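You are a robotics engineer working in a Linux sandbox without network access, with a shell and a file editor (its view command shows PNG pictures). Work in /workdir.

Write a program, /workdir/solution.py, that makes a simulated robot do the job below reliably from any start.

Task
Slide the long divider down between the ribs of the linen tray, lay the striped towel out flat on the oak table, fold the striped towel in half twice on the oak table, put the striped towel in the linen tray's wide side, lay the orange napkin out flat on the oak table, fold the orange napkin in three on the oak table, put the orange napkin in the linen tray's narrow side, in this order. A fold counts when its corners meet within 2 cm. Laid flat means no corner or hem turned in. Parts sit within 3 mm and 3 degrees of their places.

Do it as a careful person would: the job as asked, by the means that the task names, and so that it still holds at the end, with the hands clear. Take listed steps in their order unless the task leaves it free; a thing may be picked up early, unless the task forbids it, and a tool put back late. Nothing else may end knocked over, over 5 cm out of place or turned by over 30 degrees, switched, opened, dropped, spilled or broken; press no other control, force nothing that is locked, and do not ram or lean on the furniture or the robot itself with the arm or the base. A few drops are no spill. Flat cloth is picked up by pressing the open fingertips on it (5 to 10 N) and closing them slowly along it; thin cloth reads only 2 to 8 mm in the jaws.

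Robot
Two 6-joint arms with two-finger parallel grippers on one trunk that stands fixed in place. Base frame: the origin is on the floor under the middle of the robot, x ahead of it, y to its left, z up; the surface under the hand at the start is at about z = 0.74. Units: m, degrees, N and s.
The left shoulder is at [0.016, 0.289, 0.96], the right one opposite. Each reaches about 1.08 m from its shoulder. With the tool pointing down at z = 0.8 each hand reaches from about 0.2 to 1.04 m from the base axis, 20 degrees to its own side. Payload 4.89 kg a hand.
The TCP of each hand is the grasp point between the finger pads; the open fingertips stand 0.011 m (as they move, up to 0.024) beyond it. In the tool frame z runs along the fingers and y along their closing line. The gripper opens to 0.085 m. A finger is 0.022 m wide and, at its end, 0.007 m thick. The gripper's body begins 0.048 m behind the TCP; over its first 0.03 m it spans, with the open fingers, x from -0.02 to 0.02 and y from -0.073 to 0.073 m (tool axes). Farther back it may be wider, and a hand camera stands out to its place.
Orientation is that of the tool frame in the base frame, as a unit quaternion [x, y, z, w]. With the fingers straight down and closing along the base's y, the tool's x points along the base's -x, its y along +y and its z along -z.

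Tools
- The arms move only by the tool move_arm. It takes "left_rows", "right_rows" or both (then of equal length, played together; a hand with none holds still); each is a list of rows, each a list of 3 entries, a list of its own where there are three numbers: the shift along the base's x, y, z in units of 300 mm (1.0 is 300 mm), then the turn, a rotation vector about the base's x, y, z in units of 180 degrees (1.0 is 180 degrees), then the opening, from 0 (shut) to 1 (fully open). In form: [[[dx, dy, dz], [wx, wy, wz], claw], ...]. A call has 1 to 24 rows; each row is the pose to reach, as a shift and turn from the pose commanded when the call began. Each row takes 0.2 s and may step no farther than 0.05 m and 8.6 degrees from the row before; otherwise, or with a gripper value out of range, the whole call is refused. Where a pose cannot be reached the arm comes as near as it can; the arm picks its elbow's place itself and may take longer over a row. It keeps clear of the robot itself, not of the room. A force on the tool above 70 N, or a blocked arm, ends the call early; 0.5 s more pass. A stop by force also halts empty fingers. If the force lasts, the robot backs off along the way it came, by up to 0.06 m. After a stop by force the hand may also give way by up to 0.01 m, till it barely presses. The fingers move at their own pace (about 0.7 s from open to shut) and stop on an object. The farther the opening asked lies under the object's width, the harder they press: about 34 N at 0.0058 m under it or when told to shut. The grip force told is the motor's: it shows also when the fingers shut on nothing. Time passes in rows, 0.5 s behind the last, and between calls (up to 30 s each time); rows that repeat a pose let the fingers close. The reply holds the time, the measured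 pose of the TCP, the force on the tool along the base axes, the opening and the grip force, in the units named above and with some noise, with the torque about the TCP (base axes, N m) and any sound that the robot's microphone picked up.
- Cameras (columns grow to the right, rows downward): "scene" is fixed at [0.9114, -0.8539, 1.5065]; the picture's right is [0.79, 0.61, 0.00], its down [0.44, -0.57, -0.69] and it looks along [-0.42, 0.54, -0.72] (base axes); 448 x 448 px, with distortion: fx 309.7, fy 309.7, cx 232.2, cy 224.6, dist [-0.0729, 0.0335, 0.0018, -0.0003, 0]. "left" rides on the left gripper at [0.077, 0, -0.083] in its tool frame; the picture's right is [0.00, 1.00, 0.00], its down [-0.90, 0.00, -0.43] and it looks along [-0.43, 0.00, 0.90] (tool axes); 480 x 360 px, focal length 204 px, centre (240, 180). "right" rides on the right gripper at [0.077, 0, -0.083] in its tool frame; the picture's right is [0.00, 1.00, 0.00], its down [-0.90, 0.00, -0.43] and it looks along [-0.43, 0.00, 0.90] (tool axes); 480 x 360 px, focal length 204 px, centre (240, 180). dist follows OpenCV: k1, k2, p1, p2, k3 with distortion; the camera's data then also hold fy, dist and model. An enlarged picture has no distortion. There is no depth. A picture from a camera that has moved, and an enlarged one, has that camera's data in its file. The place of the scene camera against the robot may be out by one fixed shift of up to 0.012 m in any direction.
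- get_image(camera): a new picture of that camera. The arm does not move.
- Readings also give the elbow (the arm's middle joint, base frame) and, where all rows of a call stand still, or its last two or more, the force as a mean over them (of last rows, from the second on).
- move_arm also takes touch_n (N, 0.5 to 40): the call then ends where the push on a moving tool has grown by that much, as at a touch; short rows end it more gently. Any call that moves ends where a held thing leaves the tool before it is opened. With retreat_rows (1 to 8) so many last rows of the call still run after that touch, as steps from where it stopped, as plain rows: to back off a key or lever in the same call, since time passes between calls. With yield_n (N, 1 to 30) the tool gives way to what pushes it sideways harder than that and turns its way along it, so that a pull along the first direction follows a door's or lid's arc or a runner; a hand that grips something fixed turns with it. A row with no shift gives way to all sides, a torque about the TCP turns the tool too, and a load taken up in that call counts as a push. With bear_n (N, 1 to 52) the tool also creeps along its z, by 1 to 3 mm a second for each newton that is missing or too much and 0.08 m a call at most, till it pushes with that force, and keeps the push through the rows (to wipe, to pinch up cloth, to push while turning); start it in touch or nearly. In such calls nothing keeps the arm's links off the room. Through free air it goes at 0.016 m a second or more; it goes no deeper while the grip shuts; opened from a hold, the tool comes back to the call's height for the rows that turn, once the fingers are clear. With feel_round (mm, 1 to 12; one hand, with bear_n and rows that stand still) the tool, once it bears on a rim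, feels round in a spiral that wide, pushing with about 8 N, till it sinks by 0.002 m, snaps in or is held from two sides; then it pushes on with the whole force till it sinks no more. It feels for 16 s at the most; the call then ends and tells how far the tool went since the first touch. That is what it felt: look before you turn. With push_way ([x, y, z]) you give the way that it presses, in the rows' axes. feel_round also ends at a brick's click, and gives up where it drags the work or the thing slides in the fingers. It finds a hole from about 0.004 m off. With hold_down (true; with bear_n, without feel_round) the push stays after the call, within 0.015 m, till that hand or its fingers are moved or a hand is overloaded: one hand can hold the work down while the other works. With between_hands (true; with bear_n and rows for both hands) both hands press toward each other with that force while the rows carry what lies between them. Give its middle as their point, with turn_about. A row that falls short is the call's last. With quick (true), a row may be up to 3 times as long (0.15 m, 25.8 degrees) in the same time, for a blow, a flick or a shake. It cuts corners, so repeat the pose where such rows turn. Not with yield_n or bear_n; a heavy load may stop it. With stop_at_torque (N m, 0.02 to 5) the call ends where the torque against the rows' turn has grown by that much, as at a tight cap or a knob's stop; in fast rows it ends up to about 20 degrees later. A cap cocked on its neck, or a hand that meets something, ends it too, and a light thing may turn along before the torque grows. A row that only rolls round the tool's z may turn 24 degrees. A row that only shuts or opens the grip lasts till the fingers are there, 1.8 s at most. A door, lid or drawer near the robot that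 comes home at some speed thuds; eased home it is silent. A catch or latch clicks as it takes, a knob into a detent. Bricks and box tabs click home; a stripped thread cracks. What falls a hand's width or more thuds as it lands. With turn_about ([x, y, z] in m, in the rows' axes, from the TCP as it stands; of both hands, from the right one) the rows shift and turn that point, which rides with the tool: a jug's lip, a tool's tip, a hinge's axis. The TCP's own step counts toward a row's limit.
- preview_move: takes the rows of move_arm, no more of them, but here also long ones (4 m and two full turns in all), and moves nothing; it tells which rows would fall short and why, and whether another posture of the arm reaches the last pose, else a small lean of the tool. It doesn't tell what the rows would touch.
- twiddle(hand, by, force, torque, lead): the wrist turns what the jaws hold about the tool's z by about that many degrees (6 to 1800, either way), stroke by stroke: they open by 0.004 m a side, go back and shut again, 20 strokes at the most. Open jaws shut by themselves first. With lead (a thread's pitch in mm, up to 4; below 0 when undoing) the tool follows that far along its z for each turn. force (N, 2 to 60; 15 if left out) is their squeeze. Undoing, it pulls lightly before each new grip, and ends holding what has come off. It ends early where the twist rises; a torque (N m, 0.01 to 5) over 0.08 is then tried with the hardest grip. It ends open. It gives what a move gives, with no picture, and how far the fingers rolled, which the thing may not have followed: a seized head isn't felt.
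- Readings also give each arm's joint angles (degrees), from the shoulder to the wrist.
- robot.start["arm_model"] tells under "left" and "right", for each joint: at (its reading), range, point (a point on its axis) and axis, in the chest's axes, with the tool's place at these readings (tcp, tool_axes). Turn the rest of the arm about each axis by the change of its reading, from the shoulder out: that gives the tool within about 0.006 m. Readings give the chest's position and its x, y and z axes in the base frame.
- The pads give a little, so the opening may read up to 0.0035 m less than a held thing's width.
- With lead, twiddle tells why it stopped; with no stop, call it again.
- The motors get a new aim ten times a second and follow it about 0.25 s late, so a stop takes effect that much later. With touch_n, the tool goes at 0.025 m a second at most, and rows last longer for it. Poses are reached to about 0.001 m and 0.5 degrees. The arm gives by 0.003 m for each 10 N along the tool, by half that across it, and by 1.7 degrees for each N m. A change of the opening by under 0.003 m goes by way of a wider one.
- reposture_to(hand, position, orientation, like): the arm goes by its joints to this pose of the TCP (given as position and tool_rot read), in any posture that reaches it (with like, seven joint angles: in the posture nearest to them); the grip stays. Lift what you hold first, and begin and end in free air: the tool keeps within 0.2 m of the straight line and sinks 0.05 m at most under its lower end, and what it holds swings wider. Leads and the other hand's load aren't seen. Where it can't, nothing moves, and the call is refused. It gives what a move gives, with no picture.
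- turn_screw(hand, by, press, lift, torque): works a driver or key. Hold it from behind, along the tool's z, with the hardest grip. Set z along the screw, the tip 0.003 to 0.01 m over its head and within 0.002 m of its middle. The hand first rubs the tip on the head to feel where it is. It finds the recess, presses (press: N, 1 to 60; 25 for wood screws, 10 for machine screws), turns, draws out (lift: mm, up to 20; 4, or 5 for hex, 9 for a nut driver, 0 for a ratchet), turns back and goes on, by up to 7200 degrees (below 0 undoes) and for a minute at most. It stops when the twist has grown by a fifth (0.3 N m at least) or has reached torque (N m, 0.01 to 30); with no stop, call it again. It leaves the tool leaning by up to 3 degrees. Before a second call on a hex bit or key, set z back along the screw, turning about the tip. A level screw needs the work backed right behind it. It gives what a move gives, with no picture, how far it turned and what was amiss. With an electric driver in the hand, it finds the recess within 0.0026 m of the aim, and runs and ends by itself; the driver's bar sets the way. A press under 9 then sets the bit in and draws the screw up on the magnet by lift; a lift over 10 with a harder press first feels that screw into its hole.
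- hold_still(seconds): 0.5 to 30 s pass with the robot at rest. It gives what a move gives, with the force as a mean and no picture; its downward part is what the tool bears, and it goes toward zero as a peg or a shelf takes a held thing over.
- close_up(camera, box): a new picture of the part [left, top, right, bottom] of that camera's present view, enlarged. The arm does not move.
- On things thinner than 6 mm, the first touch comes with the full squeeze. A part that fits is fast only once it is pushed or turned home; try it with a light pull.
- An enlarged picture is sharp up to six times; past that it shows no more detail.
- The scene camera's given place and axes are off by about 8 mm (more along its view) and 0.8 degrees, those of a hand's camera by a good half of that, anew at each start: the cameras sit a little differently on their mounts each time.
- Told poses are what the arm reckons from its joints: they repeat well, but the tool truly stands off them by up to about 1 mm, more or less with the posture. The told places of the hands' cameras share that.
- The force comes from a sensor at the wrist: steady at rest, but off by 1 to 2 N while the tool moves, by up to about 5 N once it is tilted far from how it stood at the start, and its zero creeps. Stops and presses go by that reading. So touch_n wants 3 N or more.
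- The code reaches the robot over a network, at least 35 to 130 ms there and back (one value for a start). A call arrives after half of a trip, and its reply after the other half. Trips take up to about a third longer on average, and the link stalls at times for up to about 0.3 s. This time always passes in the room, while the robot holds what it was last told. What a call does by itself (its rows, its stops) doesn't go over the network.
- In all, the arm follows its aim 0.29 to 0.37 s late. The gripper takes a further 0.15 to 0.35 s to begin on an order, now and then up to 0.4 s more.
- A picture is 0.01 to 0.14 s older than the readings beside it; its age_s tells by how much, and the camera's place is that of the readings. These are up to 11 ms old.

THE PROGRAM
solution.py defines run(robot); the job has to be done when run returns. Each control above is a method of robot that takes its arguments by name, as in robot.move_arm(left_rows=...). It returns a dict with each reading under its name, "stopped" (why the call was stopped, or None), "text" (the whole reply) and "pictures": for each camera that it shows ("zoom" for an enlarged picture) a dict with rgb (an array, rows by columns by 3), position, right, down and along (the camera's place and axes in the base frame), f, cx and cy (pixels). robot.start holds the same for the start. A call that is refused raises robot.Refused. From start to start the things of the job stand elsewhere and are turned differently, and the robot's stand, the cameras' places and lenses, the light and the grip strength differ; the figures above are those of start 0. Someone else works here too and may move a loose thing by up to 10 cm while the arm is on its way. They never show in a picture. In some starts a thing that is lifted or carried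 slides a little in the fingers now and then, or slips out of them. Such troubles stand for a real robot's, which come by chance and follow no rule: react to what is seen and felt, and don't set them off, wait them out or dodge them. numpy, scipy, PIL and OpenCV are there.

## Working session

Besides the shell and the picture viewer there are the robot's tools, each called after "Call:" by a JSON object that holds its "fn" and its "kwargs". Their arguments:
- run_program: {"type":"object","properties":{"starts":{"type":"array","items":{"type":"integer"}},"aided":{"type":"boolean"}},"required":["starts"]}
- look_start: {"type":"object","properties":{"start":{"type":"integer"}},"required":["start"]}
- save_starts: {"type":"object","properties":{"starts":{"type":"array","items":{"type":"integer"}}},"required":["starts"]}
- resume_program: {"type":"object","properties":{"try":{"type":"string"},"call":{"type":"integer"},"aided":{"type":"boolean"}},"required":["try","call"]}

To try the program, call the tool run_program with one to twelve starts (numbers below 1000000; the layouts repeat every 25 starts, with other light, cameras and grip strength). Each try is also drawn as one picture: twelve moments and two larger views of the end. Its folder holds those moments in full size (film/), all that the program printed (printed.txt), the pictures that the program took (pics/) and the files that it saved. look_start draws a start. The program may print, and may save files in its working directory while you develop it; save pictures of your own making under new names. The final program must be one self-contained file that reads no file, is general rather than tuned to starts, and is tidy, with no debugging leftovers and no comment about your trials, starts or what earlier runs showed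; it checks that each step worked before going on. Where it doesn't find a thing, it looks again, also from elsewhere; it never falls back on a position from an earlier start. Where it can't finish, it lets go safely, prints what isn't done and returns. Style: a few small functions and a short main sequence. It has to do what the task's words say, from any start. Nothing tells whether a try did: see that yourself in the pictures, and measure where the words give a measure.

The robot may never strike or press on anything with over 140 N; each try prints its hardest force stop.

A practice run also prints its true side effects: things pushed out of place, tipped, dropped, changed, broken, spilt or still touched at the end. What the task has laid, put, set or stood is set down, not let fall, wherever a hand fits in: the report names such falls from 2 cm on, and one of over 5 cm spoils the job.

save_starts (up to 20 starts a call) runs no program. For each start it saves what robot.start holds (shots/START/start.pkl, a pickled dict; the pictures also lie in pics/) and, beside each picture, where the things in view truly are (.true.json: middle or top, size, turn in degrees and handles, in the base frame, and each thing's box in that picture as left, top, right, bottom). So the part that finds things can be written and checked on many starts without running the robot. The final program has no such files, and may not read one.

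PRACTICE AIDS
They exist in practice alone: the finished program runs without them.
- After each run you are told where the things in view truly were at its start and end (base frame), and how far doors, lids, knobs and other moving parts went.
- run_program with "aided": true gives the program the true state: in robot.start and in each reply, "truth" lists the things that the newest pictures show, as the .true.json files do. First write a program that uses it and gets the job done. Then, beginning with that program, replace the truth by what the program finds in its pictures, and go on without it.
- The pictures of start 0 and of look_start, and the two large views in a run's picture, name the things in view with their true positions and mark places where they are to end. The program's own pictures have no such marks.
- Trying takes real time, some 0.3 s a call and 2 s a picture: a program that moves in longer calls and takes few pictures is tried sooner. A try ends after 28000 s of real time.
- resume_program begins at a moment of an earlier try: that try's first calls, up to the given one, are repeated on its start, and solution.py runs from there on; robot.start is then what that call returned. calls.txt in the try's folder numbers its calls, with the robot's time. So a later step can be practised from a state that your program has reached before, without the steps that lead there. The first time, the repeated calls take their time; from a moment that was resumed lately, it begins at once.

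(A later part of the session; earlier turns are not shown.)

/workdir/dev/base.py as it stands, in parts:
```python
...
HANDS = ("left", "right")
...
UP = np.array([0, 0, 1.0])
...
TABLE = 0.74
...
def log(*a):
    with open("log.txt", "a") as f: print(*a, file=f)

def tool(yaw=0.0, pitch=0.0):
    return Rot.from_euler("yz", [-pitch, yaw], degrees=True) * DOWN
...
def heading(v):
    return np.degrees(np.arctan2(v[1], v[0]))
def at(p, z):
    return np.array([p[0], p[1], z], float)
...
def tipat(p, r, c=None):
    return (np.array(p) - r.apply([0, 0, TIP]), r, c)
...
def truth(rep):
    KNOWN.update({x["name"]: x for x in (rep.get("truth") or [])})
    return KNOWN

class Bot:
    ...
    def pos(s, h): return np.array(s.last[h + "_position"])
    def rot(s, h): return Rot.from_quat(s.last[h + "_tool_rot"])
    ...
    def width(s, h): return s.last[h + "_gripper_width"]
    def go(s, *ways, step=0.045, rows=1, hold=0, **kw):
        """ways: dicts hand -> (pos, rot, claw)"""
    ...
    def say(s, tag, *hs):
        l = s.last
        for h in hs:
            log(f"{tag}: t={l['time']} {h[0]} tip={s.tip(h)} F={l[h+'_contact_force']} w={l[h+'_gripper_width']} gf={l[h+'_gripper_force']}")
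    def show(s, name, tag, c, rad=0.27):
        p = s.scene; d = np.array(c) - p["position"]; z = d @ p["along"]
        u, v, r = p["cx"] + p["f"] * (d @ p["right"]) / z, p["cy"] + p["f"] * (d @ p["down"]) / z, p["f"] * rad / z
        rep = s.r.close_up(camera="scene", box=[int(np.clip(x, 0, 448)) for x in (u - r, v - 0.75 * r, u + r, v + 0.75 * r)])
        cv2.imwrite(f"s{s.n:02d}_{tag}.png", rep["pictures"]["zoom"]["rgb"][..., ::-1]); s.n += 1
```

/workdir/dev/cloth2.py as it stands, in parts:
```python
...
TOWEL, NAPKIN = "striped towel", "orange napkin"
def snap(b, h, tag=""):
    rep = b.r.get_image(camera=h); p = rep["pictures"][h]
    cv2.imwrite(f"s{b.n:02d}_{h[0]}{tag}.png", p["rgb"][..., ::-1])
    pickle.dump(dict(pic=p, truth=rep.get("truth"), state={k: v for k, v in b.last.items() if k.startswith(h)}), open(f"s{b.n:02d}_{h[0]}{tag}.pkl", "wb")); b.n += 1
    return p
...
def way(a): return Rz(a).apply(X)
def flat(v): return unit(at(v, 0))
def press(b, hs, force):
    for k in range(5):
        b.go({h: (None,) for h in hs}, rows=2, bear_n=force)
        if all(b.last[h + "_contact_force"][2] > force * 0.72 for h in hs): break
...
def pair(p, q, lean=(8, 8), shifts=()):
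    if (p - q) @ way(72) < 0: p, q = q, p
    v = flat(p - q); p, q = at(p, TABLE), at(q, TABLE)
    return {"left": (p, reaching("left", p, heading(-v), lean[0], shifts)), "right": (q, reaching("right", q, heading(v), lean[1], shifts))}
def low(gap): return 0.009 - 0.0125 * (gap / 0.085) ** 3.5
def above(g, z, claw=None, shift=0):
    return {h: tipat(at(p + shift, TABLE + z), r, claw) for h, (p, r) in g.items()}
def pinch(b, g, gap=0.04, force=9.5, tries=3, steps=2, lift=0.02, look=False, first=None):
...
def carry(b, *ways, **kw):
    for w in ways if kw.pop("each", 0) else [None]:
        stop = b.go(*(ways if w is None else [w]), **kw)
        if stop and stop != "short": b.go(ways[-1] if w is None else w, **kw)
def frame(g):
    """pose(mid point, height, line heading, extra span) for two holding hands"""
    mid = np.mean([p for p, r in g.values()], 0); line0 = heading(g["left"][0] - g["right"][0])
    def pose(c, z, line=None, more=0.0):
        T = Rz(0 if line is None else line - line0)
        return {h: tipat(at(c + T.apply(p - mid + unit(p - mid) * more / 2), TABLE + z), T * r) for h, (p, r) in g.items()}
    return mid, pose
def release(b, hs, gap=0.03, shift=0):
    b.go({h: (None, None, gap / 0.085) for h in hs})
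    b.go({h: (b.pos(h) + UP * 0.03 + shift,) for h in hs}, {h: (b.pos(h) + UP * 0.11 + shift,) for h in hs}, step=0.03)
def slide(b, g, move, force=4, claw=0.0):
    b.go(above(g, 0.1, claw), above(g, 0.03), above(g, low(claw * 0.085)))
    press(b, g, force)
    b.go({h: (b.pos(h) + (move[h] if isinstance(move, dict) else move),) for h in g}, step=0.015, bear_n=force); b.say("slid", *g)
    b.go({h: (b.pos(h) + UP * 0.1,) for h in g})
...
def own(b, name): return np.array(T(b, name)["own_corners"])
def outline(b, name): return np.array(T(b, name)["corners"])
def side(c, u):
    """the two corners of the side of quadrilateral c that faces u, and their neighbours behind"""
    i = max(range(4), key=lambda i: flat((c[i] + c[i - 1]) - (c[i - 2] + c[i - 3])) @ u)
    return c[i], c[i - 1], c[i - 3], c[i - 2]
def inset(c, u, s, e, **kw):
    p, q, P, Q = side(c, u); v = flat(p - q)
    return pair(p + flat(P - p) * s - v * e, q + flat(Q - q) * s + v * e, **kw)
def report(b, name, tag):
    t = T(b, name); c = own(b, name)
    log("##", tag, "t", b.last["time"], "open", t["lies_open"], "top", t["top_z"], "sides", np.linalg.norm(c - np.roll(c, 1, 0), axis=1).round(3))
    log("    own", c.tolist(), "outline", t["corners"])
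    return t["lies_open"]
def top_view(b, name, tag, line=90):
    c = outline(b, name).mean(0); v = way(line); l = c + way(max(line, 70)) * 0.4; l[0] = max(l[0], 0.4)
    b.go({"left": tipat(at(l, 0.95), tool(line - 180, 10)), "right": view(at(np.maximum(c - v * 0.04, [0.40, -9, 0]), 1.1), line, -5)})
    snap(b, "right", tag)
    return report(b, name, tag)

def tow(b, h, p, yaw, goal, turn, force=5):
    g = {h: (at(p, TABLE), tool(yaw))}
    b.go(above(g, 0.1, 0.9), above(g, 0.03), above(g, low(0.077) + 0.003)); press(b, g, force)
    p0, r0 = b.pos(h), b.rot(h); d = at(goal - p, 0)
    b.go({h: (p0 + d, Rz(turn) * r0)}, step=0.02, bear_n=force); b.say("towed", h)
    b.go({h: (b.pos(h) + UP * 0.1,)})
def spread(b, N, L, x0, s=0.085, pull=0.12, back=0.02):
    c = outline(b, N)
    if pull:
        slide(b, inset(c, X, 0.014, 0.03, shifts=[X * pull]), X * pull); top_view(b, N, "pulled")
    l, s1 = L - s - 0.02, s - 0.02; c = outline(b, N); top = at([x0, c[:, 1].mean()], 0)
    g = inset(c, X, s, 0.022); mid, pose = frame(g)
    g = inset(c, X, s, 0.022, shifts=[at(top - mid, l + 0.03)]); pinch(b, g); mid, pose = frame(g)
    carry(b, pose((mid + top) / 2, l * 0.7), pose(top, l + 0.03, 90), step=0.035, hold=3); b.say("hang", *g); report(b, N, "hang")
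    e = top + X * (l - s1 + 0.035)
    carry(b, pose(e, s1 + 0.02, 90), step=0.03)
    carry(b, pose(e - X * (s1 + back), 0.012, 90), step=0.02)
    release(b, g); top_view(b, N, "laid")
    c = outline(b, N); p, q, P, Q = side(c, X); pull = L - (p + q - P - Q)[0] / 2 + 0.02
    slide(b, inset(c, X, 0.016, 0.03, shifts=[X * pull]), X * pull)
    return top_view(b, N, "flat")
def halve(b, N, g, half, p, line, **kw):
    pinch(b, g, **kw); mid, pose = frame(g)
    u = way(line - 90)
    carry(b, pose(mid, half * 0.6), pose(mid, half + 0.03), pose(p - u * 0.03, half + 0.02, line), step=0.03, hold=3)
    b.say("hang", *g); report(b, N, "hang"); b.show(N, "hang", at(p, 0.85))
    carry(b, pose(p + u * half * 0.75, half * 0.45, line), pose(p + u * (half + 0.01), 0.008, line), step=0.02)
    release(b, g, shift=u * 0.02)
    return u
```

View /tmp/m.png

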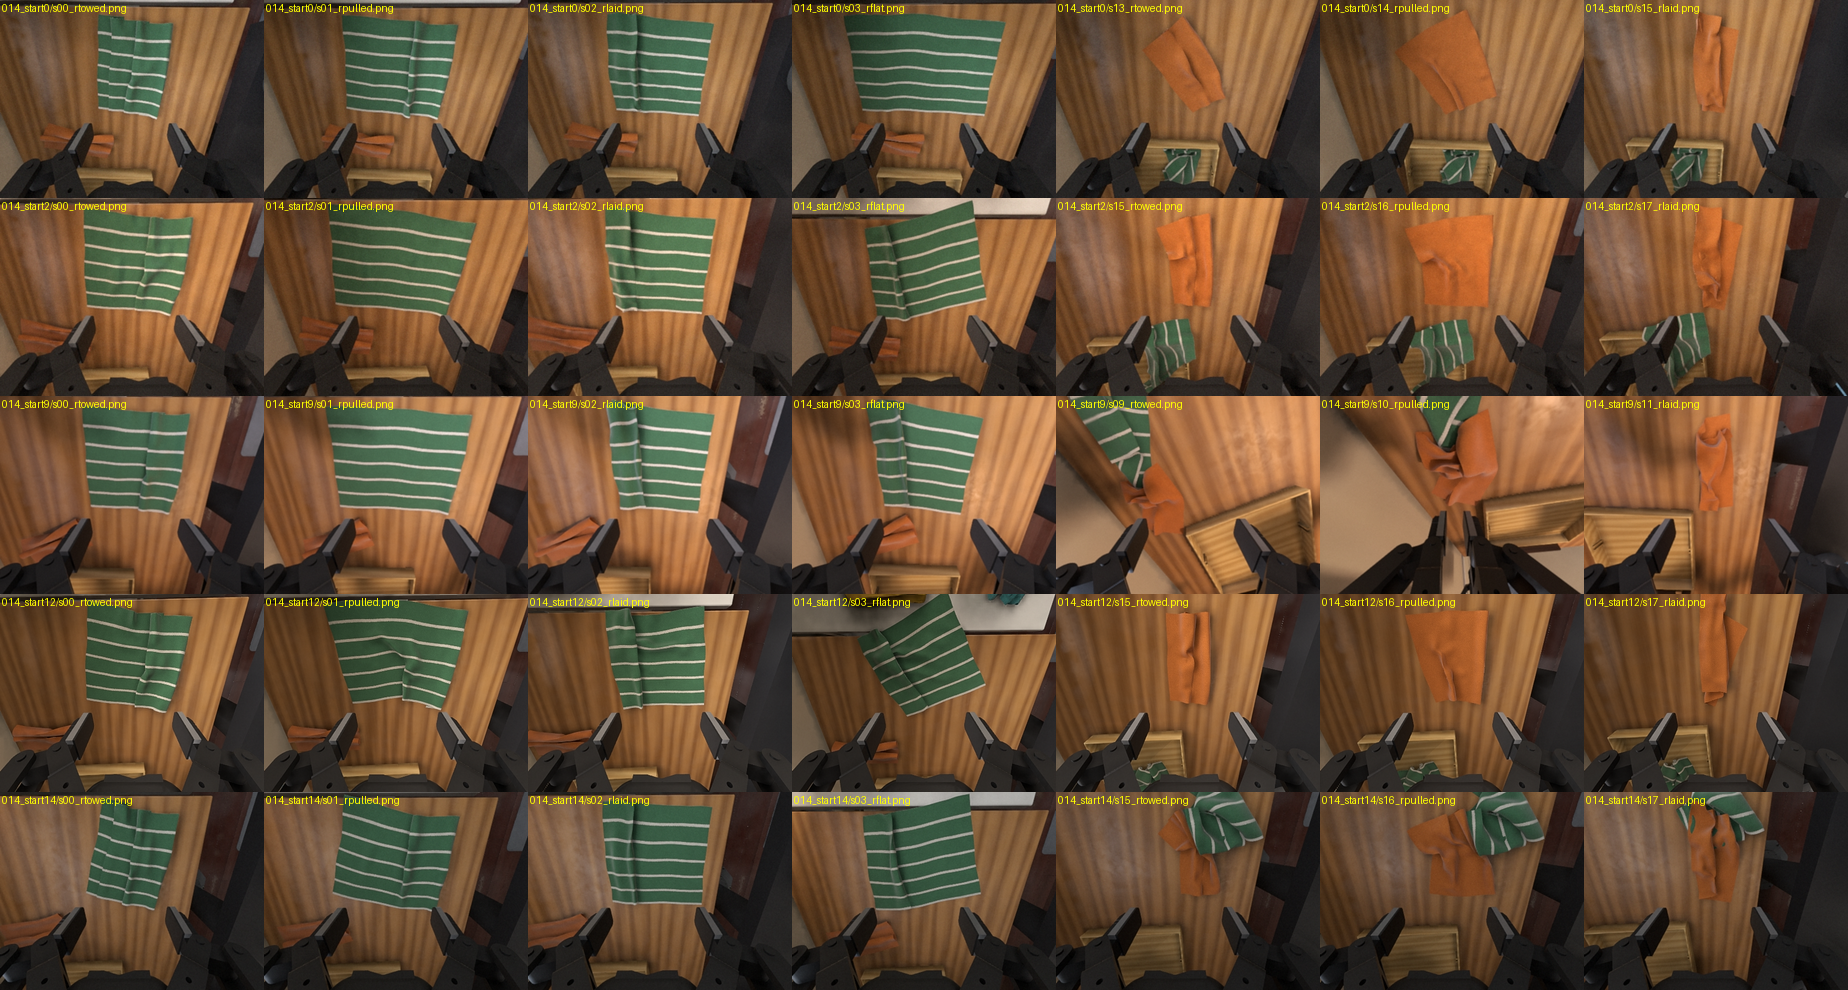

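View /tmp/m2.png

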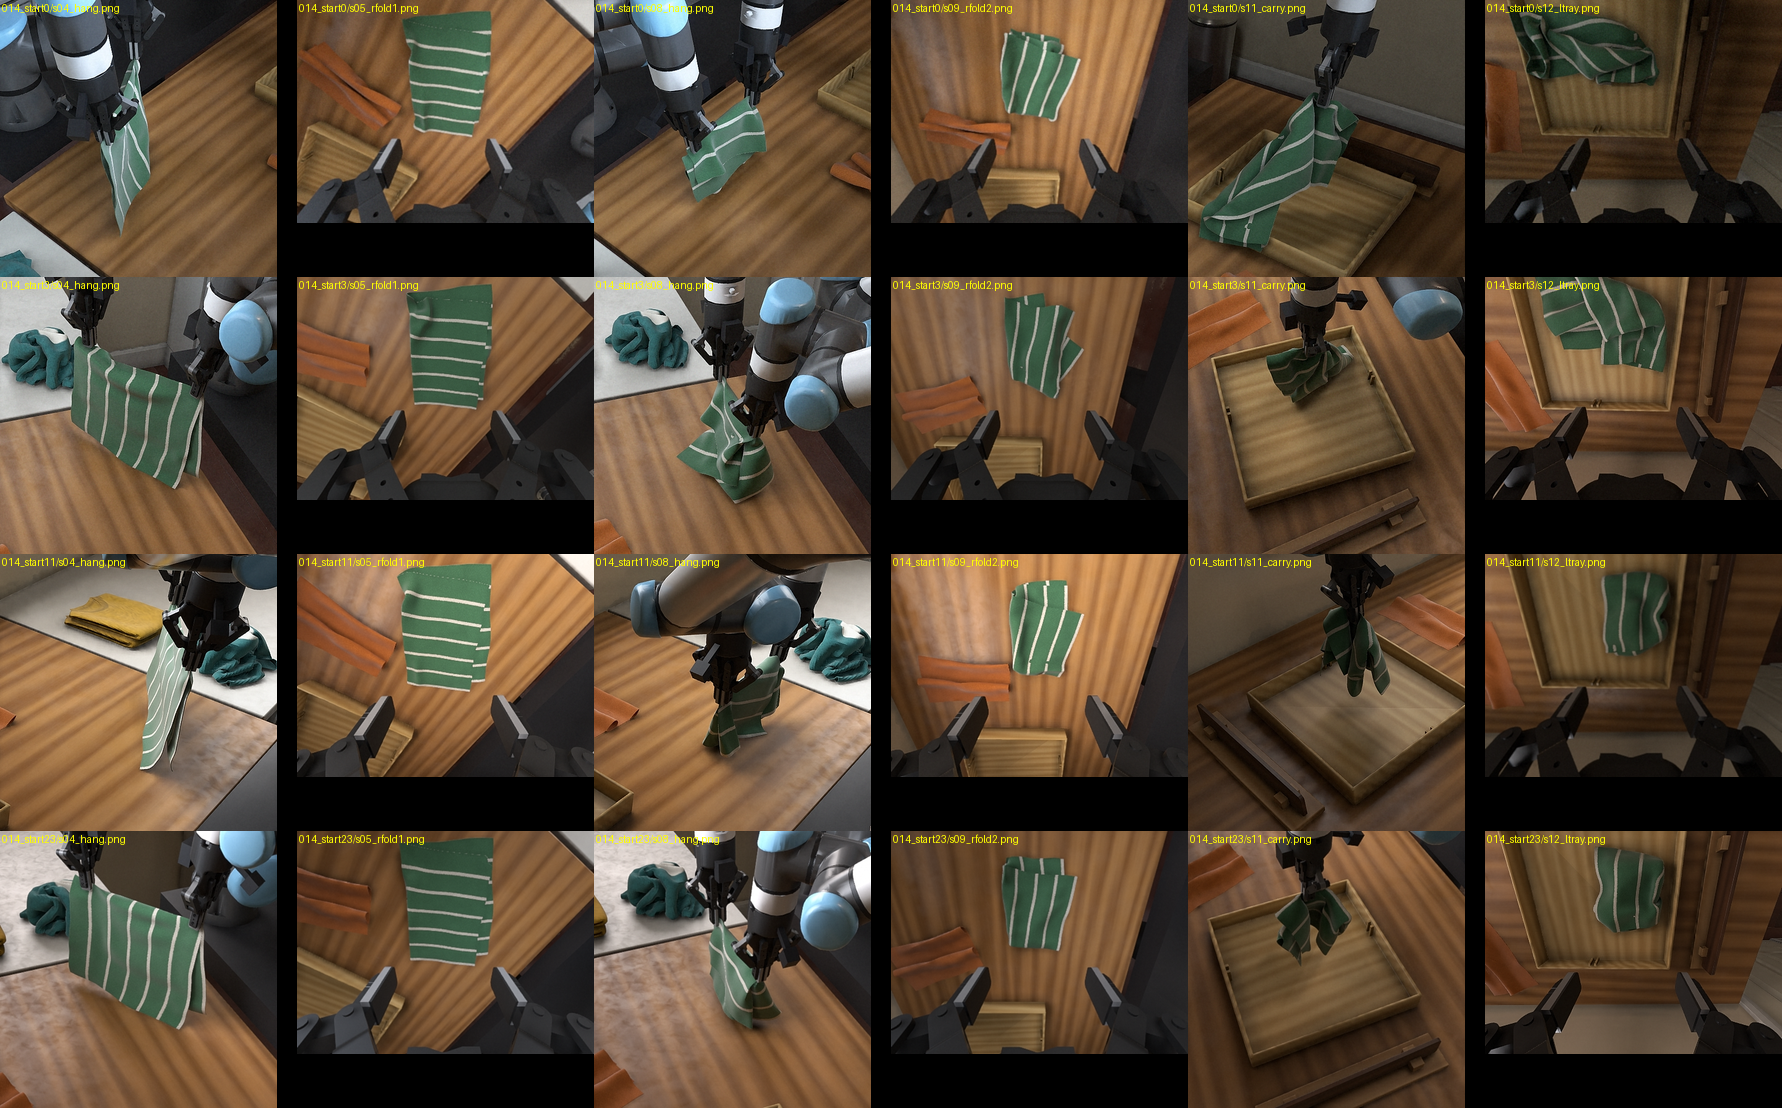

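```bash
cd /workdir && python3 - <<'E'
s=open('dev/cloth2.py').read()
s=s.replace('''    e = top + X * (l - s1 + 0.035)
    carry(b, pose(e, s1 + 0.02, 90), step=0.03)
    carry(b, pose(e - X * (s1 + back), 0.012, 90), step=0.02)
''','''    e = top + X * (l + 0.01)
    carry(b, pose(top + X * (l - s1 + 0.02), s1 + 0.025, 90), pose(e, s1 + 0.012, 90), step=0.03)
    carry(b, pose(e - X * s1 * 0.7, s1 * 0.6, 90), pose(e - X * s1 * back, 0.01, 90), step=0.02)
''').replace("back=0.02","back=0.8").replace("inset(c, X, 0.016, 0.03, shifts","inset(c, X, 0.011, 0.03, shifts")
s=s[:s.index("def halve")]
s+='''
def gather(b, g, gap, to, rows, force=9.5):
    b.go(above(g, 0.06, gap / 0.085)); b.go(above(g, 0.03), above(g, low(gap))); press(b, g, force)
    m = [float(b.rot(h).inv().apply(b.last[h + "_moment"])[0]) for h in g]
    for k in range(3):
        if not b.go({h: (None, None, to / 0.085) for h in g}, rows=rows if k == 0 else 1, bear_n=force): break
    return m
def lay(b, N, g, half, p, line, lift=0.05):
    mid, pose = frame(g); u = way(line - 90); line0 = heading(g["left"][0] - g["right"][0])
    carry(b, pose(mid, half * 0.6), pose(mid, half + 0.0), pose((mid + p) / 2, half + lift, (line + line0) / 2), pose(p - u * 0.03, half + lift, line), step=0.03, hold=8)
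    b.say("up", *g); report(b, N, "hang"); b.show(N, "hang", at(p, 0.85)); c = own(b, N)
    log("ERRh", np.array([((c[i] - c[0]) @ UP, (c[i] - c[0]) @ way(line)) for i in (1, 2, 3)]).ravel().round(3))
    carry(b, pose(p - u * 0.02, half + 0.02, line), pose(p + u * half * 0.75, half * 0.45, line), pose(p + u * (half + 0.01), 0.008, line), step=0.02)
    release(b, g, shift=u * 0.02)
    return u
def rolled(r, u, a): return Rot.from_rotvec(np.cross(UP, u) * np.radians(a)) * r
def bite(b, g, u, gap, roll, push):
    s, c = np.sin(np.radians(roll)), np.cos(np.radians(roll))
    def pose(d, z, claw): return {h: tipat(at(p + u * (d - gap / 2 * c), TABLE + z + (0.007 + gap / 2) * s), rolled(r, u, roll), claw) for h, (p, r) in g.items()}
    b.go(pose(0.02, 0.08, gap / 0.085)); b.go(pose(0.02, 0.02, None), pose(0.015, 0.002, None), step=0.03); b.go(pose(-push, 0.002, None), step=0.012); b.say("bite", *g); snap(b, "right", "bite")
    b.go(pose(-push, 0.002, 0), rows=2); snap(b, "right", "bitten")
'''
open('dev/cloth2.py','w').write(s)
E
cat > dev/e11.py <<'E'
KEYS = [0.657, 0.619, 0.73, 0.593, 0.633, 0.653, 0.746, 0.591, 0.662, 0.704, 0.712, 0.663]
def variant(k): return dict(k=k, nap=k > 8, roll=[40, 30][k % 2], push=[0.006, 0.015][k // 2 % 2])
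def middle(b, N):
    c = own(b, N); p, q = (c[0] + c[3]) / 2, (c[1] + c[2]) / 2; v = flat(p - q)
    return pair(p - v * 0.022, q + v * 0.022, (5, 5))
def trial(b, N, kind):
    if kind == "D":
        gather(b, middle(b, N), 0.075, 0.05, 3); b.go({h: (b.pos(h) + UP * 0.05,) for h in HANDS})
    g = middle(b, N); c0 = own(b, N)
    m = gather(b, g, *dict(A=(0.04, 0, 2), B=(0.06, 0, 2), C=(0.06, 0, 10), D=(0.055, 0, 3), E=(0.08, 0, 4))[kind])
    d = (own(b, N) - c0)[:, 0] * 1000
    log("PIN", kind, "l %.2f %d %d %.1f/%d" % (m[0], d[0], -d[3], b.width("left") * 1000, b.last["left_gripper_force"]), "r %.2f %d %d %.1f/%d" % (m[1], d[1], -d[2], b.width("right") * 1000, b.last["right_gripper_force"]))
    return g
def towel(b, V, tab, tray):
    N = TOWEL; c = outline(b, N); p, q, _, _ = side(c, X); a = heading(p - q) % 180 - 90
    x0 = max(tab[0] - 0.37, 0.335)
    tow(b, "right", c.mean(0) - X * 0.01, a, at([x0 + 0.11, tab[1] - 0.425], 0), -a)
    if spread(b, N, 0.44, x0) < 0.96 and spread(b, N, 0.44, x0, pull=0) < 0.96: return
    slide(b, inset(outline(b, N), -X, 0.015, 0.03), -X * (outline(b, N)[:, 0].min() - x0))
    for i, kind in enumerate("ABCE"):
        g = trial(b, N, kind); release(b, g, 0.04); u = X * (-1) ** i; c = own(b, N); d = u * (0.445 - min(c[3][0] - c[0][0], c[2][0] - c[1][0]))
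        slide(b, inset(outline(b, N), u, 0.015, 0.03, shifts=[d]), d)
    if top_view(b, N, "flat") < 0.95: return
    g = trial(b, N, "D"); l1 = 122; work = np.array([max(0.48, tab[0] - 0.19), tab[1] - 0.33, 0])
    u = lay(b, N, g, 0.18, work - way(l1 - 90) * 0.11, l1)
    top_view(b, N, "fold1", l1); c = own(b, N); log("ERR1", np.array([((c[i] - c[j]) @ u, (c[i] - c[j]) @ way(l1)) for i, j in ((3, 0), (2, 1))]).ravel().round(3))
    def across():
        c = own(b, N); p, q, _, _ = side(outline(b, N), u); free = c.mean(0) + u * abs((c[0] + c[1] - c[2] - c[3]) @ u) / 4
        return pair(free + u * 0.018, (p + q) / 2 - u * 0.018, (8, 6))
    gather(b, across(), 0.08, 0.055, 4); b.go({h: (b.pos(h) + UP * 0.05,) for h in HANDS}); snap(b, "right", "ridge"); snap(b, "left", "ridge")
    log("ERRa", ((own(b, N) - c) @ way(l1)).round(3)); c = own(b, N)
    g = across(); gather(b, g, 0.055, 0, 4); log("ERRb", ((own(b, N) - c) @ way(l1)).round(3))
    u = lay(b, N, g, 0.105, work - X * 0.06, 80)
    top_view(b, N, "fold2"); c = own(b, N); log("ERR2", np.array([((c[i] - c[0]) @ u, (c[i] - c[0]) @ way(80)) for i in (1, 2, 3)]).ravel().round(3))
    p, q, P, Q = side(outline(b, N), u); u = way(heading(p - q) % 180 - 90); g = inset(outline(b, N), u, 0, 0.025)
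    bite(b, g, u, 0.04, V["roll"], V["push"])
    u = lay(b, N, g, 0.13, work - X * 0.06, 80)
    top_view(b, N, "relaid"); c = own(b, N); log("ERR3", np.array([((c[i] - c[0]) @ u, (c[i] - c[0]) @ way(80)) for i in (1, 2, 3)]).ravel().round(3))
def napkin(b, V, tab, tray):
    N = NAPKIN; L = 0.265
    c = own(b, N); a = heading(c[2] - c[3]); x0 = max(tab[0] - 0.34, 0.36)
    tow(b, "right", outline(b, N).mean(0) - way(a) * 0.02, a + 90, at([x0 + 0.1, tab[1] - 0.24], 0), -a - 90)
    top_view(b, N, "towed")
    if spread(b, N, L, x0, s=0.07, pull=0.1) < 0.96 and spread(b, N, L, x0, s=0.07, pull=0) < 0.95: return
    p, q, P, Q = side(own(b, N), X); v = flat(p - q); u = flat(p + q - P - Q)
    g = pair(P + (p - P) / 3 - v * 0.02, Q + (q - Q) / 3 + v * 0.02); pinch(b, g, 0.05, steps=4); mid, pose = frame(g); R = L / 3
    carry(b, pose(mid + u * R * 0.4, 0.05), pose(mid + u * R, R - 0.025), pose(mid + u * (R * 1.45), 0.04), pose(mid + u * (2 * R - 0.03), 0.01), step=0.015)
    release(b, g, shift=u * 0.02); top_view(b, N, "z")
    p, q, P, Q = side(outline(b, N), -u); u = way(heading(p - q) % 180 + 90); g = inset(outline(b, N), u, 0, 0.025)
    bite(b, g, u, 0.04, V["roll"], V["push"])
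    lay(b, N, g, 0.08, at([0.5, tab[1] - 0.24], 0), 90); top_view(b, N, "relaid")
def run(robot):
    b = Bot(robot); t = truth(robot.start)
    V = variant(KEYS.index(t["linen tray"]["centre"][0])); log(V)
    try: (napkin if V["nap"] else towel)(b, V, np.array(t["oak table"]["top"]), np.array(t["linen tray"]["centre"]))
    except Exception as e:
        import traceback; log(traceback.format_exc()); log("## EXC", repr(e))
E
cat dev/base.py dev/cloth2.py dev/e11.py > solution.py && python3 -c "
import solution as s, numpy as np
print(s.rolled(s.tool(90),s.X,40).apply([0,0,1]))"
```

```text
[-0.6428 -0.     -0.766 ]
```

Call:
{"fn": "run_program", "kwargs": {"starts": [2,3,5,6,14,9,11,23,1,4,12,0], "aided": true}}

```text
start 2: the program ran to its end; ended at 126 s after 64 calls; force stops 0; side effects: none; picture: runs/015_start2/film.png
truly, at the start (base frame, m): linen tray middle [0.662, 0.382, 0.762], turned -88.0 degrees; long divider middle [0.684, 0.641, 0.777], turned 2.0 degrees; striped towel middle [0.83, -0.22, 0.745], its own corners [[0.747, -0.079, 0.741], [0.749, -0.364, 0.741], [0.952, -0.356, 0.741], [0.918, -0.072, 0.741]], 48% lying open; oak table top [0.63, 0.22, 0.74], turned -90.0 degrees; linen tray's wide side top [0.66, 0.453, 0.745], turned -88.0 degrees; orange napkin middle [0.849, 0.046, 0.744], its own corners [[0.712, 0.045, 0.741], [0.965, -0.018, 0.741], [0.994, 0.108, 0.741], [0.734, 0.134, 0.741]], 52% lying open; linen tray's narrow side top [0.665, 0.281, 0.745], turned -88.0 degrees; divider stand middle [0.684, 0.641, 0.755], turned 2.0 degrees
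truly, at the end (base frame, m): linen tray middle [0.662, 0.382, 0.762], turned -88.0 degrees; long divider middle [0.684, 0.641, 0.777], turned 2.0 degrees; striped towel middle [0.683, -0.221, 0.742], its own corners [[0.452, -0.091, 0.743], [0.482, -0.382, 0.741], [0.821, -0.352, 0.741], [0.825, -0.059, 0.741]], 89% lying open; oak table top [0.63, 0.22, 0.74], turned -90.0 degrees; linen tray's wide side top [0.66, 0.453, 0.745], turned -88.0 degrees; orange napkin middle [0.849, 0.046, 0.744], its own corners [[0.712, 0.045, 0.741], [0.965, -0.018, 0.741], [0.994, 0.108, 0.741], [0.734, 0.134, 0.741]], 52% lying open; linen tray's narrow side top [0.665, 0.281, 0.745], turned -88.0 degrees; folded yellow t-shirt middle [0.715, -0.555, 0.771], turned -89.0 degrees; folded yellow t-shirt middle [0.725, -0.551, 0.75], turned -91.0 degrees

start 3: the program ran to its end; ended at 332 s after 168 calls; force stops 0; side effects: none; picture: runs/015_start3/film.png
truly, at the start (base frame, m): linen tray middle [0.657, 0.279, 0.762], turned -91.0 degrees; long divider middle [0.694, 0.562, 0.777], turned 5.0 degrees; striped towel middle [0.84, -0.324, 0.745], its own corners [[0.772, -0.177, 0.741], [0.748, -0.461, 0.741], [0.951, -0.47, 0.741], [0.941, -0.185, 0.741]], 49% lying open; oak table top [0.63, 0.12, 0.74], turned -90.0 degrees; linen tray's wide side top [0.658, 0.35, 0.745], turned -91.0 degrees; orange napkin middle [0.801, -0.022, 0.744], its own corners [[0.676, -0.074, 0.741], [0.933, -0.03, 0.741], [0.906, 0.095, 0.741], [0.658, 0.006, 0.741]], 52% lying open; linen tray's narrow side top [0.655, 0.178, 0.745], turned -91.0 degrees; divider stand middle [0.694, 0.562, 0.755], turned 5.0 degrees
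truly, at the end (base frame, m): linen tray middle [0.657, 0.279, 0.762], turned -91.0 degrees; long divider middle [0.694, 0.562, 0.777], turned 5.0 degrees; striped towel middle [0.502, -0.22, 0.745], its own corners [[0.391, -0.308, 0.744], [0.457, -0.324, 0.741], [0.406, -0.292, 0.741], [0.401, -0.301, 0.742]], 28% lying open; oak table top [0.63, 0.12, 0.74], turned -90.0 degrees; linen tray's wide side top [0.658, 0.35, 0.745], turned -91.0 degrees; orange napkin middle [0.801, -0.022, 0.744], its own corners [[0.676, -0.074, 0.741], [0.933, -0.03, 0.741], [0.906, 0.095, 0.741], [0.658, 0.006, 0.741]], 52% lying open; linen tray's narrow side top [0.655, 0.178, 0.745], turned -91.0 degrees

start 5: the program ran to its end; ended at 129 s after 64 calls; force stops 0; side effects: none; picture: runs/015_start5/film.png
truly, at the start (base frame, m): linen tray middle [0.619, 0.294, 0.762], turned -88.0 degrees; long divider middle [0.621, 0.555, 0.777], turned 7.0 degrees; striped towel middle [0.739, -0.323, 0.745], its own corners [[0.673, -0.175, 0.741], [0.64, -0.459, 0.741], [0.848, -0.472, 0.741], [0.842, -0.186, 0.741]], 49% lying open; oak table top [0.58, 0.12, 0.74], turned -90.0 degrees; linen tray's wide side top [0.617, 0.365, 0.745], turned -88.0 degrees; orange napkin middle [0.796, -0.032, 0.744], its own corners [[0.66, -0.022, 0.741], [0.907, -0.104, 0.741], [0.946, 0.018, 0.741], [0.688, 0.065, 0.741]], 52% lying open; linen tray's narrow side top [0.623, 0.193, 0.745], turned -88.0 degrees; divider stand middle [0.621, 0.555, 0.755], turned 7.0 degrees
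truly, at the end (base frame, m): linen tray middle [0.619, 0.294, 0.762], turned -88.0 degrees; long divider middle [0.621, 0.555, 0.777], turned 7.0 degrees; striped towel middle [0.665, -0.277, 0.741], its own corners [[0.463, -0.099, 0.742], [0.432, -0.39, 0.741], [0.871, -0.442, 0.741], [0.822, -0.159, 0.741]], 93% lying open; oak table top [0.58, 0.12, 0.74], turned -90.0 degrees; linen tray's wide side top [0.617, 0.365, 0.745], turned -88.0 degrees; orange napkin middle [0.796, -0.032, 0.744], its own corners [[0.66, -0.022, 0.741], [0.907, -0.104, 0.741], [0.946, 0.018, 0.741], [0.688, 0.065, 0.741]], 52% lying open; linen tray's narrow side top [0.623, 0.193, 0.745], turned -88.0 degrees

start 6: the program ran to its end; ended at 134 s after 69 calls; force stops 0; side effects: none; picture: runs/015_start6/film.png
truly, at the start (base frame, m): linen tray middle [0.73, 0.33, 0.762], turned -86.0 degrees; long divider middle [0.768, 0.616, 0.777], turned -11.0 degrees; striped towel middle [0.824, -0.284, 0.745], its own corners [[0.755, -0.138, 0.741], [0.735, -0.422, 0.741], [0.937, -0.428, 0.741], [0.922, -0.143, 0.741]], 49% lying open; oak table top [0.68, 0.17, 0.74], turned -90.0 degrees; linen tray's wide side top [0.725, 0.401, 0.745], turned -86.0 degrees; orange napkin middle [0.839, -0.003, 0.744], its own corners [[0.724, -0.08, 0.741], [0.972, 0.007, 0.741], [0.927, 0.129, 0.741], [0.694, 0.008, 0.741]], 52% lying open; linen tray's narrow side top [0.737, 0.229, 0.745], turned -86.0 degrees
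truly, at the end (base frame, m): linen tray middle [0.73, 0.33, 0.762], turned -86.0 degrees; long divider middle [0.768, 0.616, 0.777], turned -11.0 degrees; striped towel middle [0.639, -0.28, 0.742], its own corners [[0.406, -0.145, 0.742], [0.431, -0.433, 0.741], [0.804, -0.408, 0.741], [0.849, -0.13, 0.741]], 93% lying open; oak table top [0.68, 0.17, 0.74], turned -90.0 degrees; linen tray's wide side top [0.725, 0.401, 0.745], turned -86.0 degrees; orange napkin middle [0.839, -0.003, 0.744], its own corners [[0.723, -0.08, 0.741], [0.972, 0.007, 0.741], [0.927, 0.129, 0.741], [0.694, 0.008, 0.741]], 52% lying open; linen tray's narrow side top [0.737, 0.229, 0.745], turned -86.0 degrees; folded yellow t-shirt middle [0.765, -0.605, 0.771], turned -89.0 degrees

start 14: the program ran to its end; ended at 122 s after 62 calls; force stops 0; side effects: none; picture: runs/015_start14/film.png
truly, at the start (base frame, m): linen tray middle [0.704, 0.284, 0.762], turned -87.0 degrees; long divider middle [0.755, 0.558, 0.777], turned -4.0 degrees; striped towel middle [0.879, -0.327, 0.745], its own corners [[0.797, -0.188, 0.741], [0.8, -0.471, 0.741], [1.002, -0.462, 0.741], [0.966, -0.179, 0.741]], 48% lying open; oak table top [0.68, 0.12, 0.74], turned -90.0 degrees; linen tray's wide side top [0.7, 0.355, 0.745], turned -87.0 degrees; orange napkin middle [0.869, -0.046, 0.744], its own corners [[0.745, -0.105, 0.741], [1.001, -0.054, 0.741], [0.974, 0.072, 0.741], [0.726, -0.015, 0.741]], 52% lying open; linen tray's narrow side top [0.709, 0.183, 0.745], turned -87.0 degrees; divider stand middle [0.755, 0.558, 0.755], turned -4.0 degrees
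truly, at the end (base frame, m): linen tray middle [0.704, 0.284, 0.762], turned -87.0 degrees; long divider middle [0.755, 0.558, 0.777], turned -4.0 degrees; striped towel middle [0.879, -0.327, 0.745], its own corners [[0.786, -0.189, 0.741], [0.8, -0.471, 0.741], [1.002, -0.462, 0.741], [0.966, -0.179, 0.741]], 49% lying open; oak table top [0.68, 0.12, 0.74], turned -90.0 degrees; linen tray's wide side top [0.7, 0.355, 0.745], turned -87.0 degrees; orange napkin middle [0.551, -0.179, 0.75], its own corners [[0.573, -0.06, 0.741], [0.616, -0.243, 0.749], [0.554, -0.299, 0.741], [0.612, -0.115, 0.741]], 30% lying open; linen tray's narrow side top [0.709, 0.183, 0.745], turned -87.0 degrees

start 9: the program ran to its end; ended at 120 s after 65 calls; force stops 0; side effects: none; picture: runs/015_start9/film.png
truly, at the start (base frame, m): linen tray middle [0.712, 0.38, 0.762], turned -92.0 degrees; long divider middle [0.732, 0.618, 0.777], turned 0.0 degrees; striped towel middle [0.886, -0.227, 0.745], its own corners [[0.815, -0.082, 0.741], [0.799, -0.368, 0.741], [1.001, -0.37, 0.741], [0.983, -0.084, 0.741]], 49% lying open; oak table top [0.68, 0.22, 0.74], turned -90.0 degrees; linen tray's wide side top [0.715, 0.451, 0.745], turned -92.0 degrees; orange napkin middle [0.83, 0.066, 0.747], its own corners [[0.714, -0.011, 0.742], [0.962, 0.057, 0.741], [0.935, 0.179, 0.741], [0.689, 0.085, 0.741]], 46% lying open; linen tray's narrow side top [0.708, 0.279, 0.745], turned -92.0 degrees
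truly, at the end (base frame, m): linen tray middle [0.712, 0.38, 0.762], turned -92.0 degrees; long divider middle [0.732, 0.618, 0.777], turned 0.0 degrees; striped towel middle [0.886, -0.227, 0.745], its own corners [[0.815, -0.082, 0.741], [0.799, -0.368, 0.741], [1.001, -0.37, 0.741], [0.983, -0.084, 0.741]], 49% lying open; oak table top [0.68, 0.22, 0.74], turned -90.0 degrees; linen tray's wide side top [0.715, 0.451, 0.745], turned -92.0 degrees; orange napkin middle [0.556, -0.028, 0.741], its own corners [[0.453, 0.113, 0.741], [0.446, -0.15, 0.741], [0.69, -0.168, 0.741], [0.693, 0.102, 0.741]], 92% lying open; linen tray's narrow side top [0.708, 0.279, 0.745], turned -92.0 degrees; divider stand middle [0.732, 0.618, 0.755], turned 0.0 degrees

start 11: the program ran to its end; ended at 119 s after 58 calls; force stops 0; side effects: none; picture: runs/015_start11/film.png
truly, at the start (base frame, m): linen tray middle [0.593, 0.337, 0.762], turned -91.0 degrees; long divider middle [0.626, 0.596, 0.777], turned 2.0 degrees; striped towel middle [0.777, -0.282, 0.745], its own corners [[0.708, -0.136, 0.741], [0.687, -0.421, 0.741], [0.89, -0.427, 0.741], [0.875, -0.141, 0.741]], 48% lying open; oak table top [0.58, 0.17, 0.74], turned -90.0 degrees; linen tray's wide side top [0.594, 0.408, 0.745], turned -91.0 degrees; orange napkin middle [0.724, -0.026, 0.744], its own corners [[0.587, -0.043, 0.741], [0.846, -0.077, 0.741], [0.861, 0.052, 0.741], [0.599, 0.048, 0.741]], 52% lying open; linen tray's narrow side top [0.59, 0.236, 0.745], turned -91.0 degrees
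truly, at the end (base frame, m): linen tray middle [0.593, 0.337, 0.762], turned -91.0 degrees; long divider middle [0.626, 0.596, 0.777], turned 2.0 degrees; striped towel middle [0.647, -0.259, 0.742], its own corners [[0.443, -0.084, 0.742], [0.414, -0.374, 0.741], [0.855, -0.412, 0.751], [0.816, -0.136, 0.741]], 94% lying open; oak table top [0.58, 0.17, 0.74], turned -90.0 degrees; linen tray's wide side top [0.594, 0.408, 0.745], turned -91.0 degrees; orange napkin middle [0.724, -0.026, 0.744], its own corners [[0.587, -0.043, 0.741], [0.846, -0.077, 0.741], [0.861, 0.052, 0.741], [0.599, 0.048, 0.741]], 52% lying open; linen tray's narrow side top [0.59, 0.236, 0.745], turned -91.0 degrees

start 23: the program ran to its end; ended at 310 s after 167 calls; force stops 0; side effects: none; picture: runs/015_start23/film.png
truly, at the start (base frame, m): linen tray middle [0.633, 0.339, 0.762], turned -91.0 degrees; long divider middle [0.652, 0.614, 0.777], turned 1.0 degrees; striped towel middle [0.736, -0.271, 0.745], its own corners [[0.659, -0.129, 0.741], [0.651, -0.412, 0.741], [0.853, -0.412, 0.741], [0.83, -0.127, 0.741]], 48% lying open; oak table top [0.58, 0.17, 0.74], turned -90.0 degrees; linen tray's wide side top [0.633, 0.41, 0.745], turned -91.0 degrees; orange napkin middle [0.793, -0.007, 0.744], its own corners [[0.672, -0.077, 0.742], [0.926, -0.009, 0.741], [0.893, 0.116, 0.741], [0.649, 0.017, 0.741]], 53% lying open; linen tray's narrow side top [0.631, 0.238, 0.745], turned -91.0 degrees; divider stand middle [0.652, 0.614, 0.755], turned 1.0 degrees
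truly, at the end (base frame, m): linen tray middle [0.633, 0.339, 0.762], turned -91.0 degrees; long divider middle [0.652, 0.614, 0.777], turned 1.0 degrees; striped towel middle [0.489, -0.121, 0.757], its own corners [[0.427, -0.215, 0.741], [0.487, -0.151, 0.751], [0.464, -0.115, 0.741], [0.369, -0.15, 0.741]], 22% lying open; oak table top [0.58, 0.17, 0.74], turned -90.0 degrees; linen tray's wide side top [0.633, 0.41, 0.745], turned -91.0 degrees; orange napkin middle [0.793, -0.007, 0.744], its own corners [[0.672, -0.077, 0.742], [0.926, -0.009, 0.741], [0.893, 0.116, 0.741], [0.649, 0.017, 0.741]], 53% lying open; linen tray's narrow side top [0.631, 0.238, 0.745], turned -91.0 degrees; divider stand middle [0.652, 0.614, 0.755], turned 1.0 degrees

start 1: the program ran to its end; ended at 131 s after 71 calls; force stops 0; side effects: none; picture: runs/015_start1/film.png
truly, at the start (base frame, m): linen tray middle [0.653, 0.242, 0.762], turned -90.0 degrees; long divider middle [0.711, 0.519, 0.777], turned 11.0 degrees; striped towel middle [0.779, -0.384, 0.745], its own corners [[0.71, -0.237, 0.741], [0.686, -0.52, 0.741], [0.887, -0.532, 0.741], [0.881, -0.245, 0.741]], 48% lying open; oak table top [0.63, 0.07, 0.74], turned -90.0 degrees; linen tray's wide side top [0.653, 0.313, 0.745], turned -90.0 degrees; orange napkin middle [0.841, -0.095, 0.744], its own corners [[0.729, -0.174, 0.741], [0.974, -0.082, 0.741], [0.927, 0.037, 0.741], [0.696, -0.088, 0.741]], 53% lying open; linen tray's narrow side top [0.653, 0.141, 0.745], turned -90.0 degrees; divider stand middle [0.711, 0.519, 0.755], turned 11.0 degrees
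truly, at the end (base frame, m): linen tray middle [0.653, 0.242, 0.762], turned -90.0 degrees; long divider middle [0.711, 0.519, 0.777], turned 11.0 degrees; striped towel middle [0.641, -0.406, 0.747], its own corners [[0.414, -0.359, 0.743], [0.583, -0.563, 0.741], [0.585, -0.399, 0.742], [0.817, -0.283, 0.761]], 62% lying open; oak table top [0.63, 0.07, 0.74], turned -90.0 degrees; linen tray's wide side top [0.653, 0.313, 0.745], turned -90.0 degrees; orange napkin middle [0.841, -0.095, 0.744], its own corners [[0.729, -0.174, 0.741], [0.974, -0.082, 0.741], [0.927, 0.037, 0.741], [0.696, -0.088, 0.741]], 53% lying open; linen tray's narrow side top [0.653, 0.141, 0.745], turned -90.0 degrees; folded yellow t-shirt middle [0.715, -0.704, 0.771], turned -89.0 degrees; folded yellow t-shirt middle [0.725, -0.7, 0.75], turned -91.0 degrees

start 4: the program ran to its end; ended at 318 s after 162 calls; force stops 0; side effects: none; picture: runs/015_start4/film.png
truly, at the start (base frame, m): linen tray middle [0.746, 0.24, 0.762], turned -91.0 degrees; long divider middle [0.795, 0.512, 0.777], turned 10.0 degrees; striped towel middle [0.93, -0.379, 0.745], its own corners [[0.862, -0.232, 0.741], [0.837, -0.514, 0.741], [1.039, -0.526, 0.741], [1.032, -0.241, 0.741]], 48% lying open; oak table top [0.73, 0.07, 0.74], turned -90.0 degrees; linen tray's wide side top [0.747, 0.311, 0.745], turned -91.0 degrees; orange napkin middle [0.899, -0.093, 0.744], its own corners [[0.763, -0.097, 0.741], [1.018, -0.153, 0.741], [1.043, -0.027, 0.741], [0.78, -0.009, 0.741]], 52% lying open; linen tray's narrow side top [0.745, 0.139, 0.745], turned -91.0 degrees
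truly, at the end (base frame, m): linen tray middle [0.746, 0.24, 0.762], turned -91.0 degrees; long divider middle [0.795, 0.512, 0.777], turned 10.0 degrees; striped towel middle [0.546, -0.286, 0.747], its own corners [[0.475, -0.422, 0.742], [0.477, -0.384, 0.741], [0.481, -0.34, 0.741], [0.476, -0.38, 0.742]], 28% lying open; oak table top [0.73, 0.07, 0.74], turned -90.0 degrees; linen tray's wide side top [0.747, 0.311, 0.745], turned -91.0 degrees; orange napkin middle [0.899, -0.093, 0.744], its own corners [[0.763, -0.097, 0.741], [1.018, -0.153, 0.741], [1.043, -0.027, 0.741], [0.78, -0.009, 0.741]], 52% lying open; linen tray's narrow side top [0.745, 0.139, 0.745], turned -91.0 degrees

start 12: the program ran to its end; ended at 130 s after 70 calls; force stops 0; side effects: none; picture: runs/015_start12/film.png
truly, at the start (base frame, m): linen tray middle [0.663, 0.286, 0.762], turned -87.0 degrees; long divider middle [0.693, 0.541, 0.777], turned 6.0 degrees; striped towel middle [0.83, -0.32, 0.745], its own corners [[0.751, -0.177, 0.741], [0.747, -0.463, 0.741], [0.947, -0.46, 0.741], [0.922, -0.174, 0.741]], 49% lying open; oak table top [0.63, 0.12, 0.74], turned -90.0 degrees; linen tray's wide side top [0.659, 0.357, 0.745], turned -87.0 degrees; orange napkin middle [0.867, -0.045, 0.747], its own corners [[0.732, -0.075, 0.741], [0.987, -0.103, 0.741], [1.004, 0.028, 0.741], [0.741, 0.023, 0.741]], 46% lying open; linen tray's narrow side top [0.668, 0.185, 0.745], turned -87.0 degrees; divider stand middle [0.693, 0.541, 0.755], turned 6.0 degrees
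truly, at the end (base frame, m): linen tray middle [0.663, 0.286, 0.762], turned -87.0 degrees; long divider middle [0.693, 0.541, 0.777], turned 6.0 degrees; striped towel middle [0.827, -0.321, 0.745], its own corners [[0.741, -0.183, 0.741], [0.75, -0.463, 0.741], [0.947, -0.46, 0.741], [0.922, -0.174, 0.741]], 49% lying open; oak table top [0.63, 0.12, 0.74], turned -90.0 degrees; linen tray's wide side top [0.659, 0.357, 0.745], turned -87.0 degrees; orange napkin middle [0.548, -0.169, 0.752], its own corners [[0.549, -0.044, 0.741], [0.592, -0.217, 0.763], [0.555, -0.296, 0.741], [0.609, -0.091, 0.741]], 28% lying open; linen tray's narrow side top [0.668, 0.185, 0.745], turned -87.0 degrees; divider stand middle [0.693, 0.541, 0.755], turned 6.0 degrees

start 0: the program ran to its end; ended at 120 s after 63 calls; force stops 0; side effects: none; picture: runs/015_start0/film.png
truly, at the start (base frame, m): linen tray middle [0.591, 0.185, 0.762], turned -92.0 degrees; long divider middle [0.626, 0.418, 0.777], turned 0.0 degrees; striped towel middle [0.74, -0.418, 0.745], its own corners [[0.664, -0.275, 0.741], [0.654, -0.558, 0.741], [0.855, -0.56, 0.741], [0.835, -0.274, 0.741]], 48% lying open; oak table top [0.58, 0.02, 0.74], turned -90.0 degrees; linen tray's wide side top [0.593, 0.256, 0.745], turned -92.0 degrees; orange napkin middle [0.71, -0.145, 0.748], its own corners [[0.571, -0.144, 0.742], [0.812, -0.228, 0.741], [0.861, -0.111, 0.741], [0.604, -0.048, 0.741]], 45% lying open; linen tray's narrow side top [0.589, 0.084, 0.745], turned -92.0 degrees; divider stand middle [0.626, 0.418, 0.755], turned 0.0 degrees
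truly, at the end (base frame, m): linen tray middle [0.591, 0.185, 0.762], turned -92.0 degrees; long divider middle [0.626, 0.418, 0.777], turned 0.0 degrees; striped towel middle [0.613, -0.433, 0.741], its own corners [[0.38, -0.298, 0.742], [0.403, -0.587, 0.741], [0.818, -0.558, 0.741], [0.786, -0.271, 0.741]], 94% lying open; oak table top [0.58, 0.02, 0.74], turned -90.0 degrees; linen tray's wide side top [0.593, 0.256, 0.745], turned -92.0 degrees; orange napkin middle [0.71, -0.145, 0.748], its own corners [[0.571, -0.144, 0.742], [0.812, -0.228, 0.741], [0.861, -0.111, 0.741], [0.604, -0.048, 0.741]], 45% lying open; linen tray's narrow side top [0.589, 0.084, 0.745], turned -92.0 degrees; folded yellow t-shirt middle [0.665, -0.755, 0.771], turned -89.0 degrees; folded yellow t-shirt middle [0.675, -0.751, 0.75], turned -91.0 degrees
```

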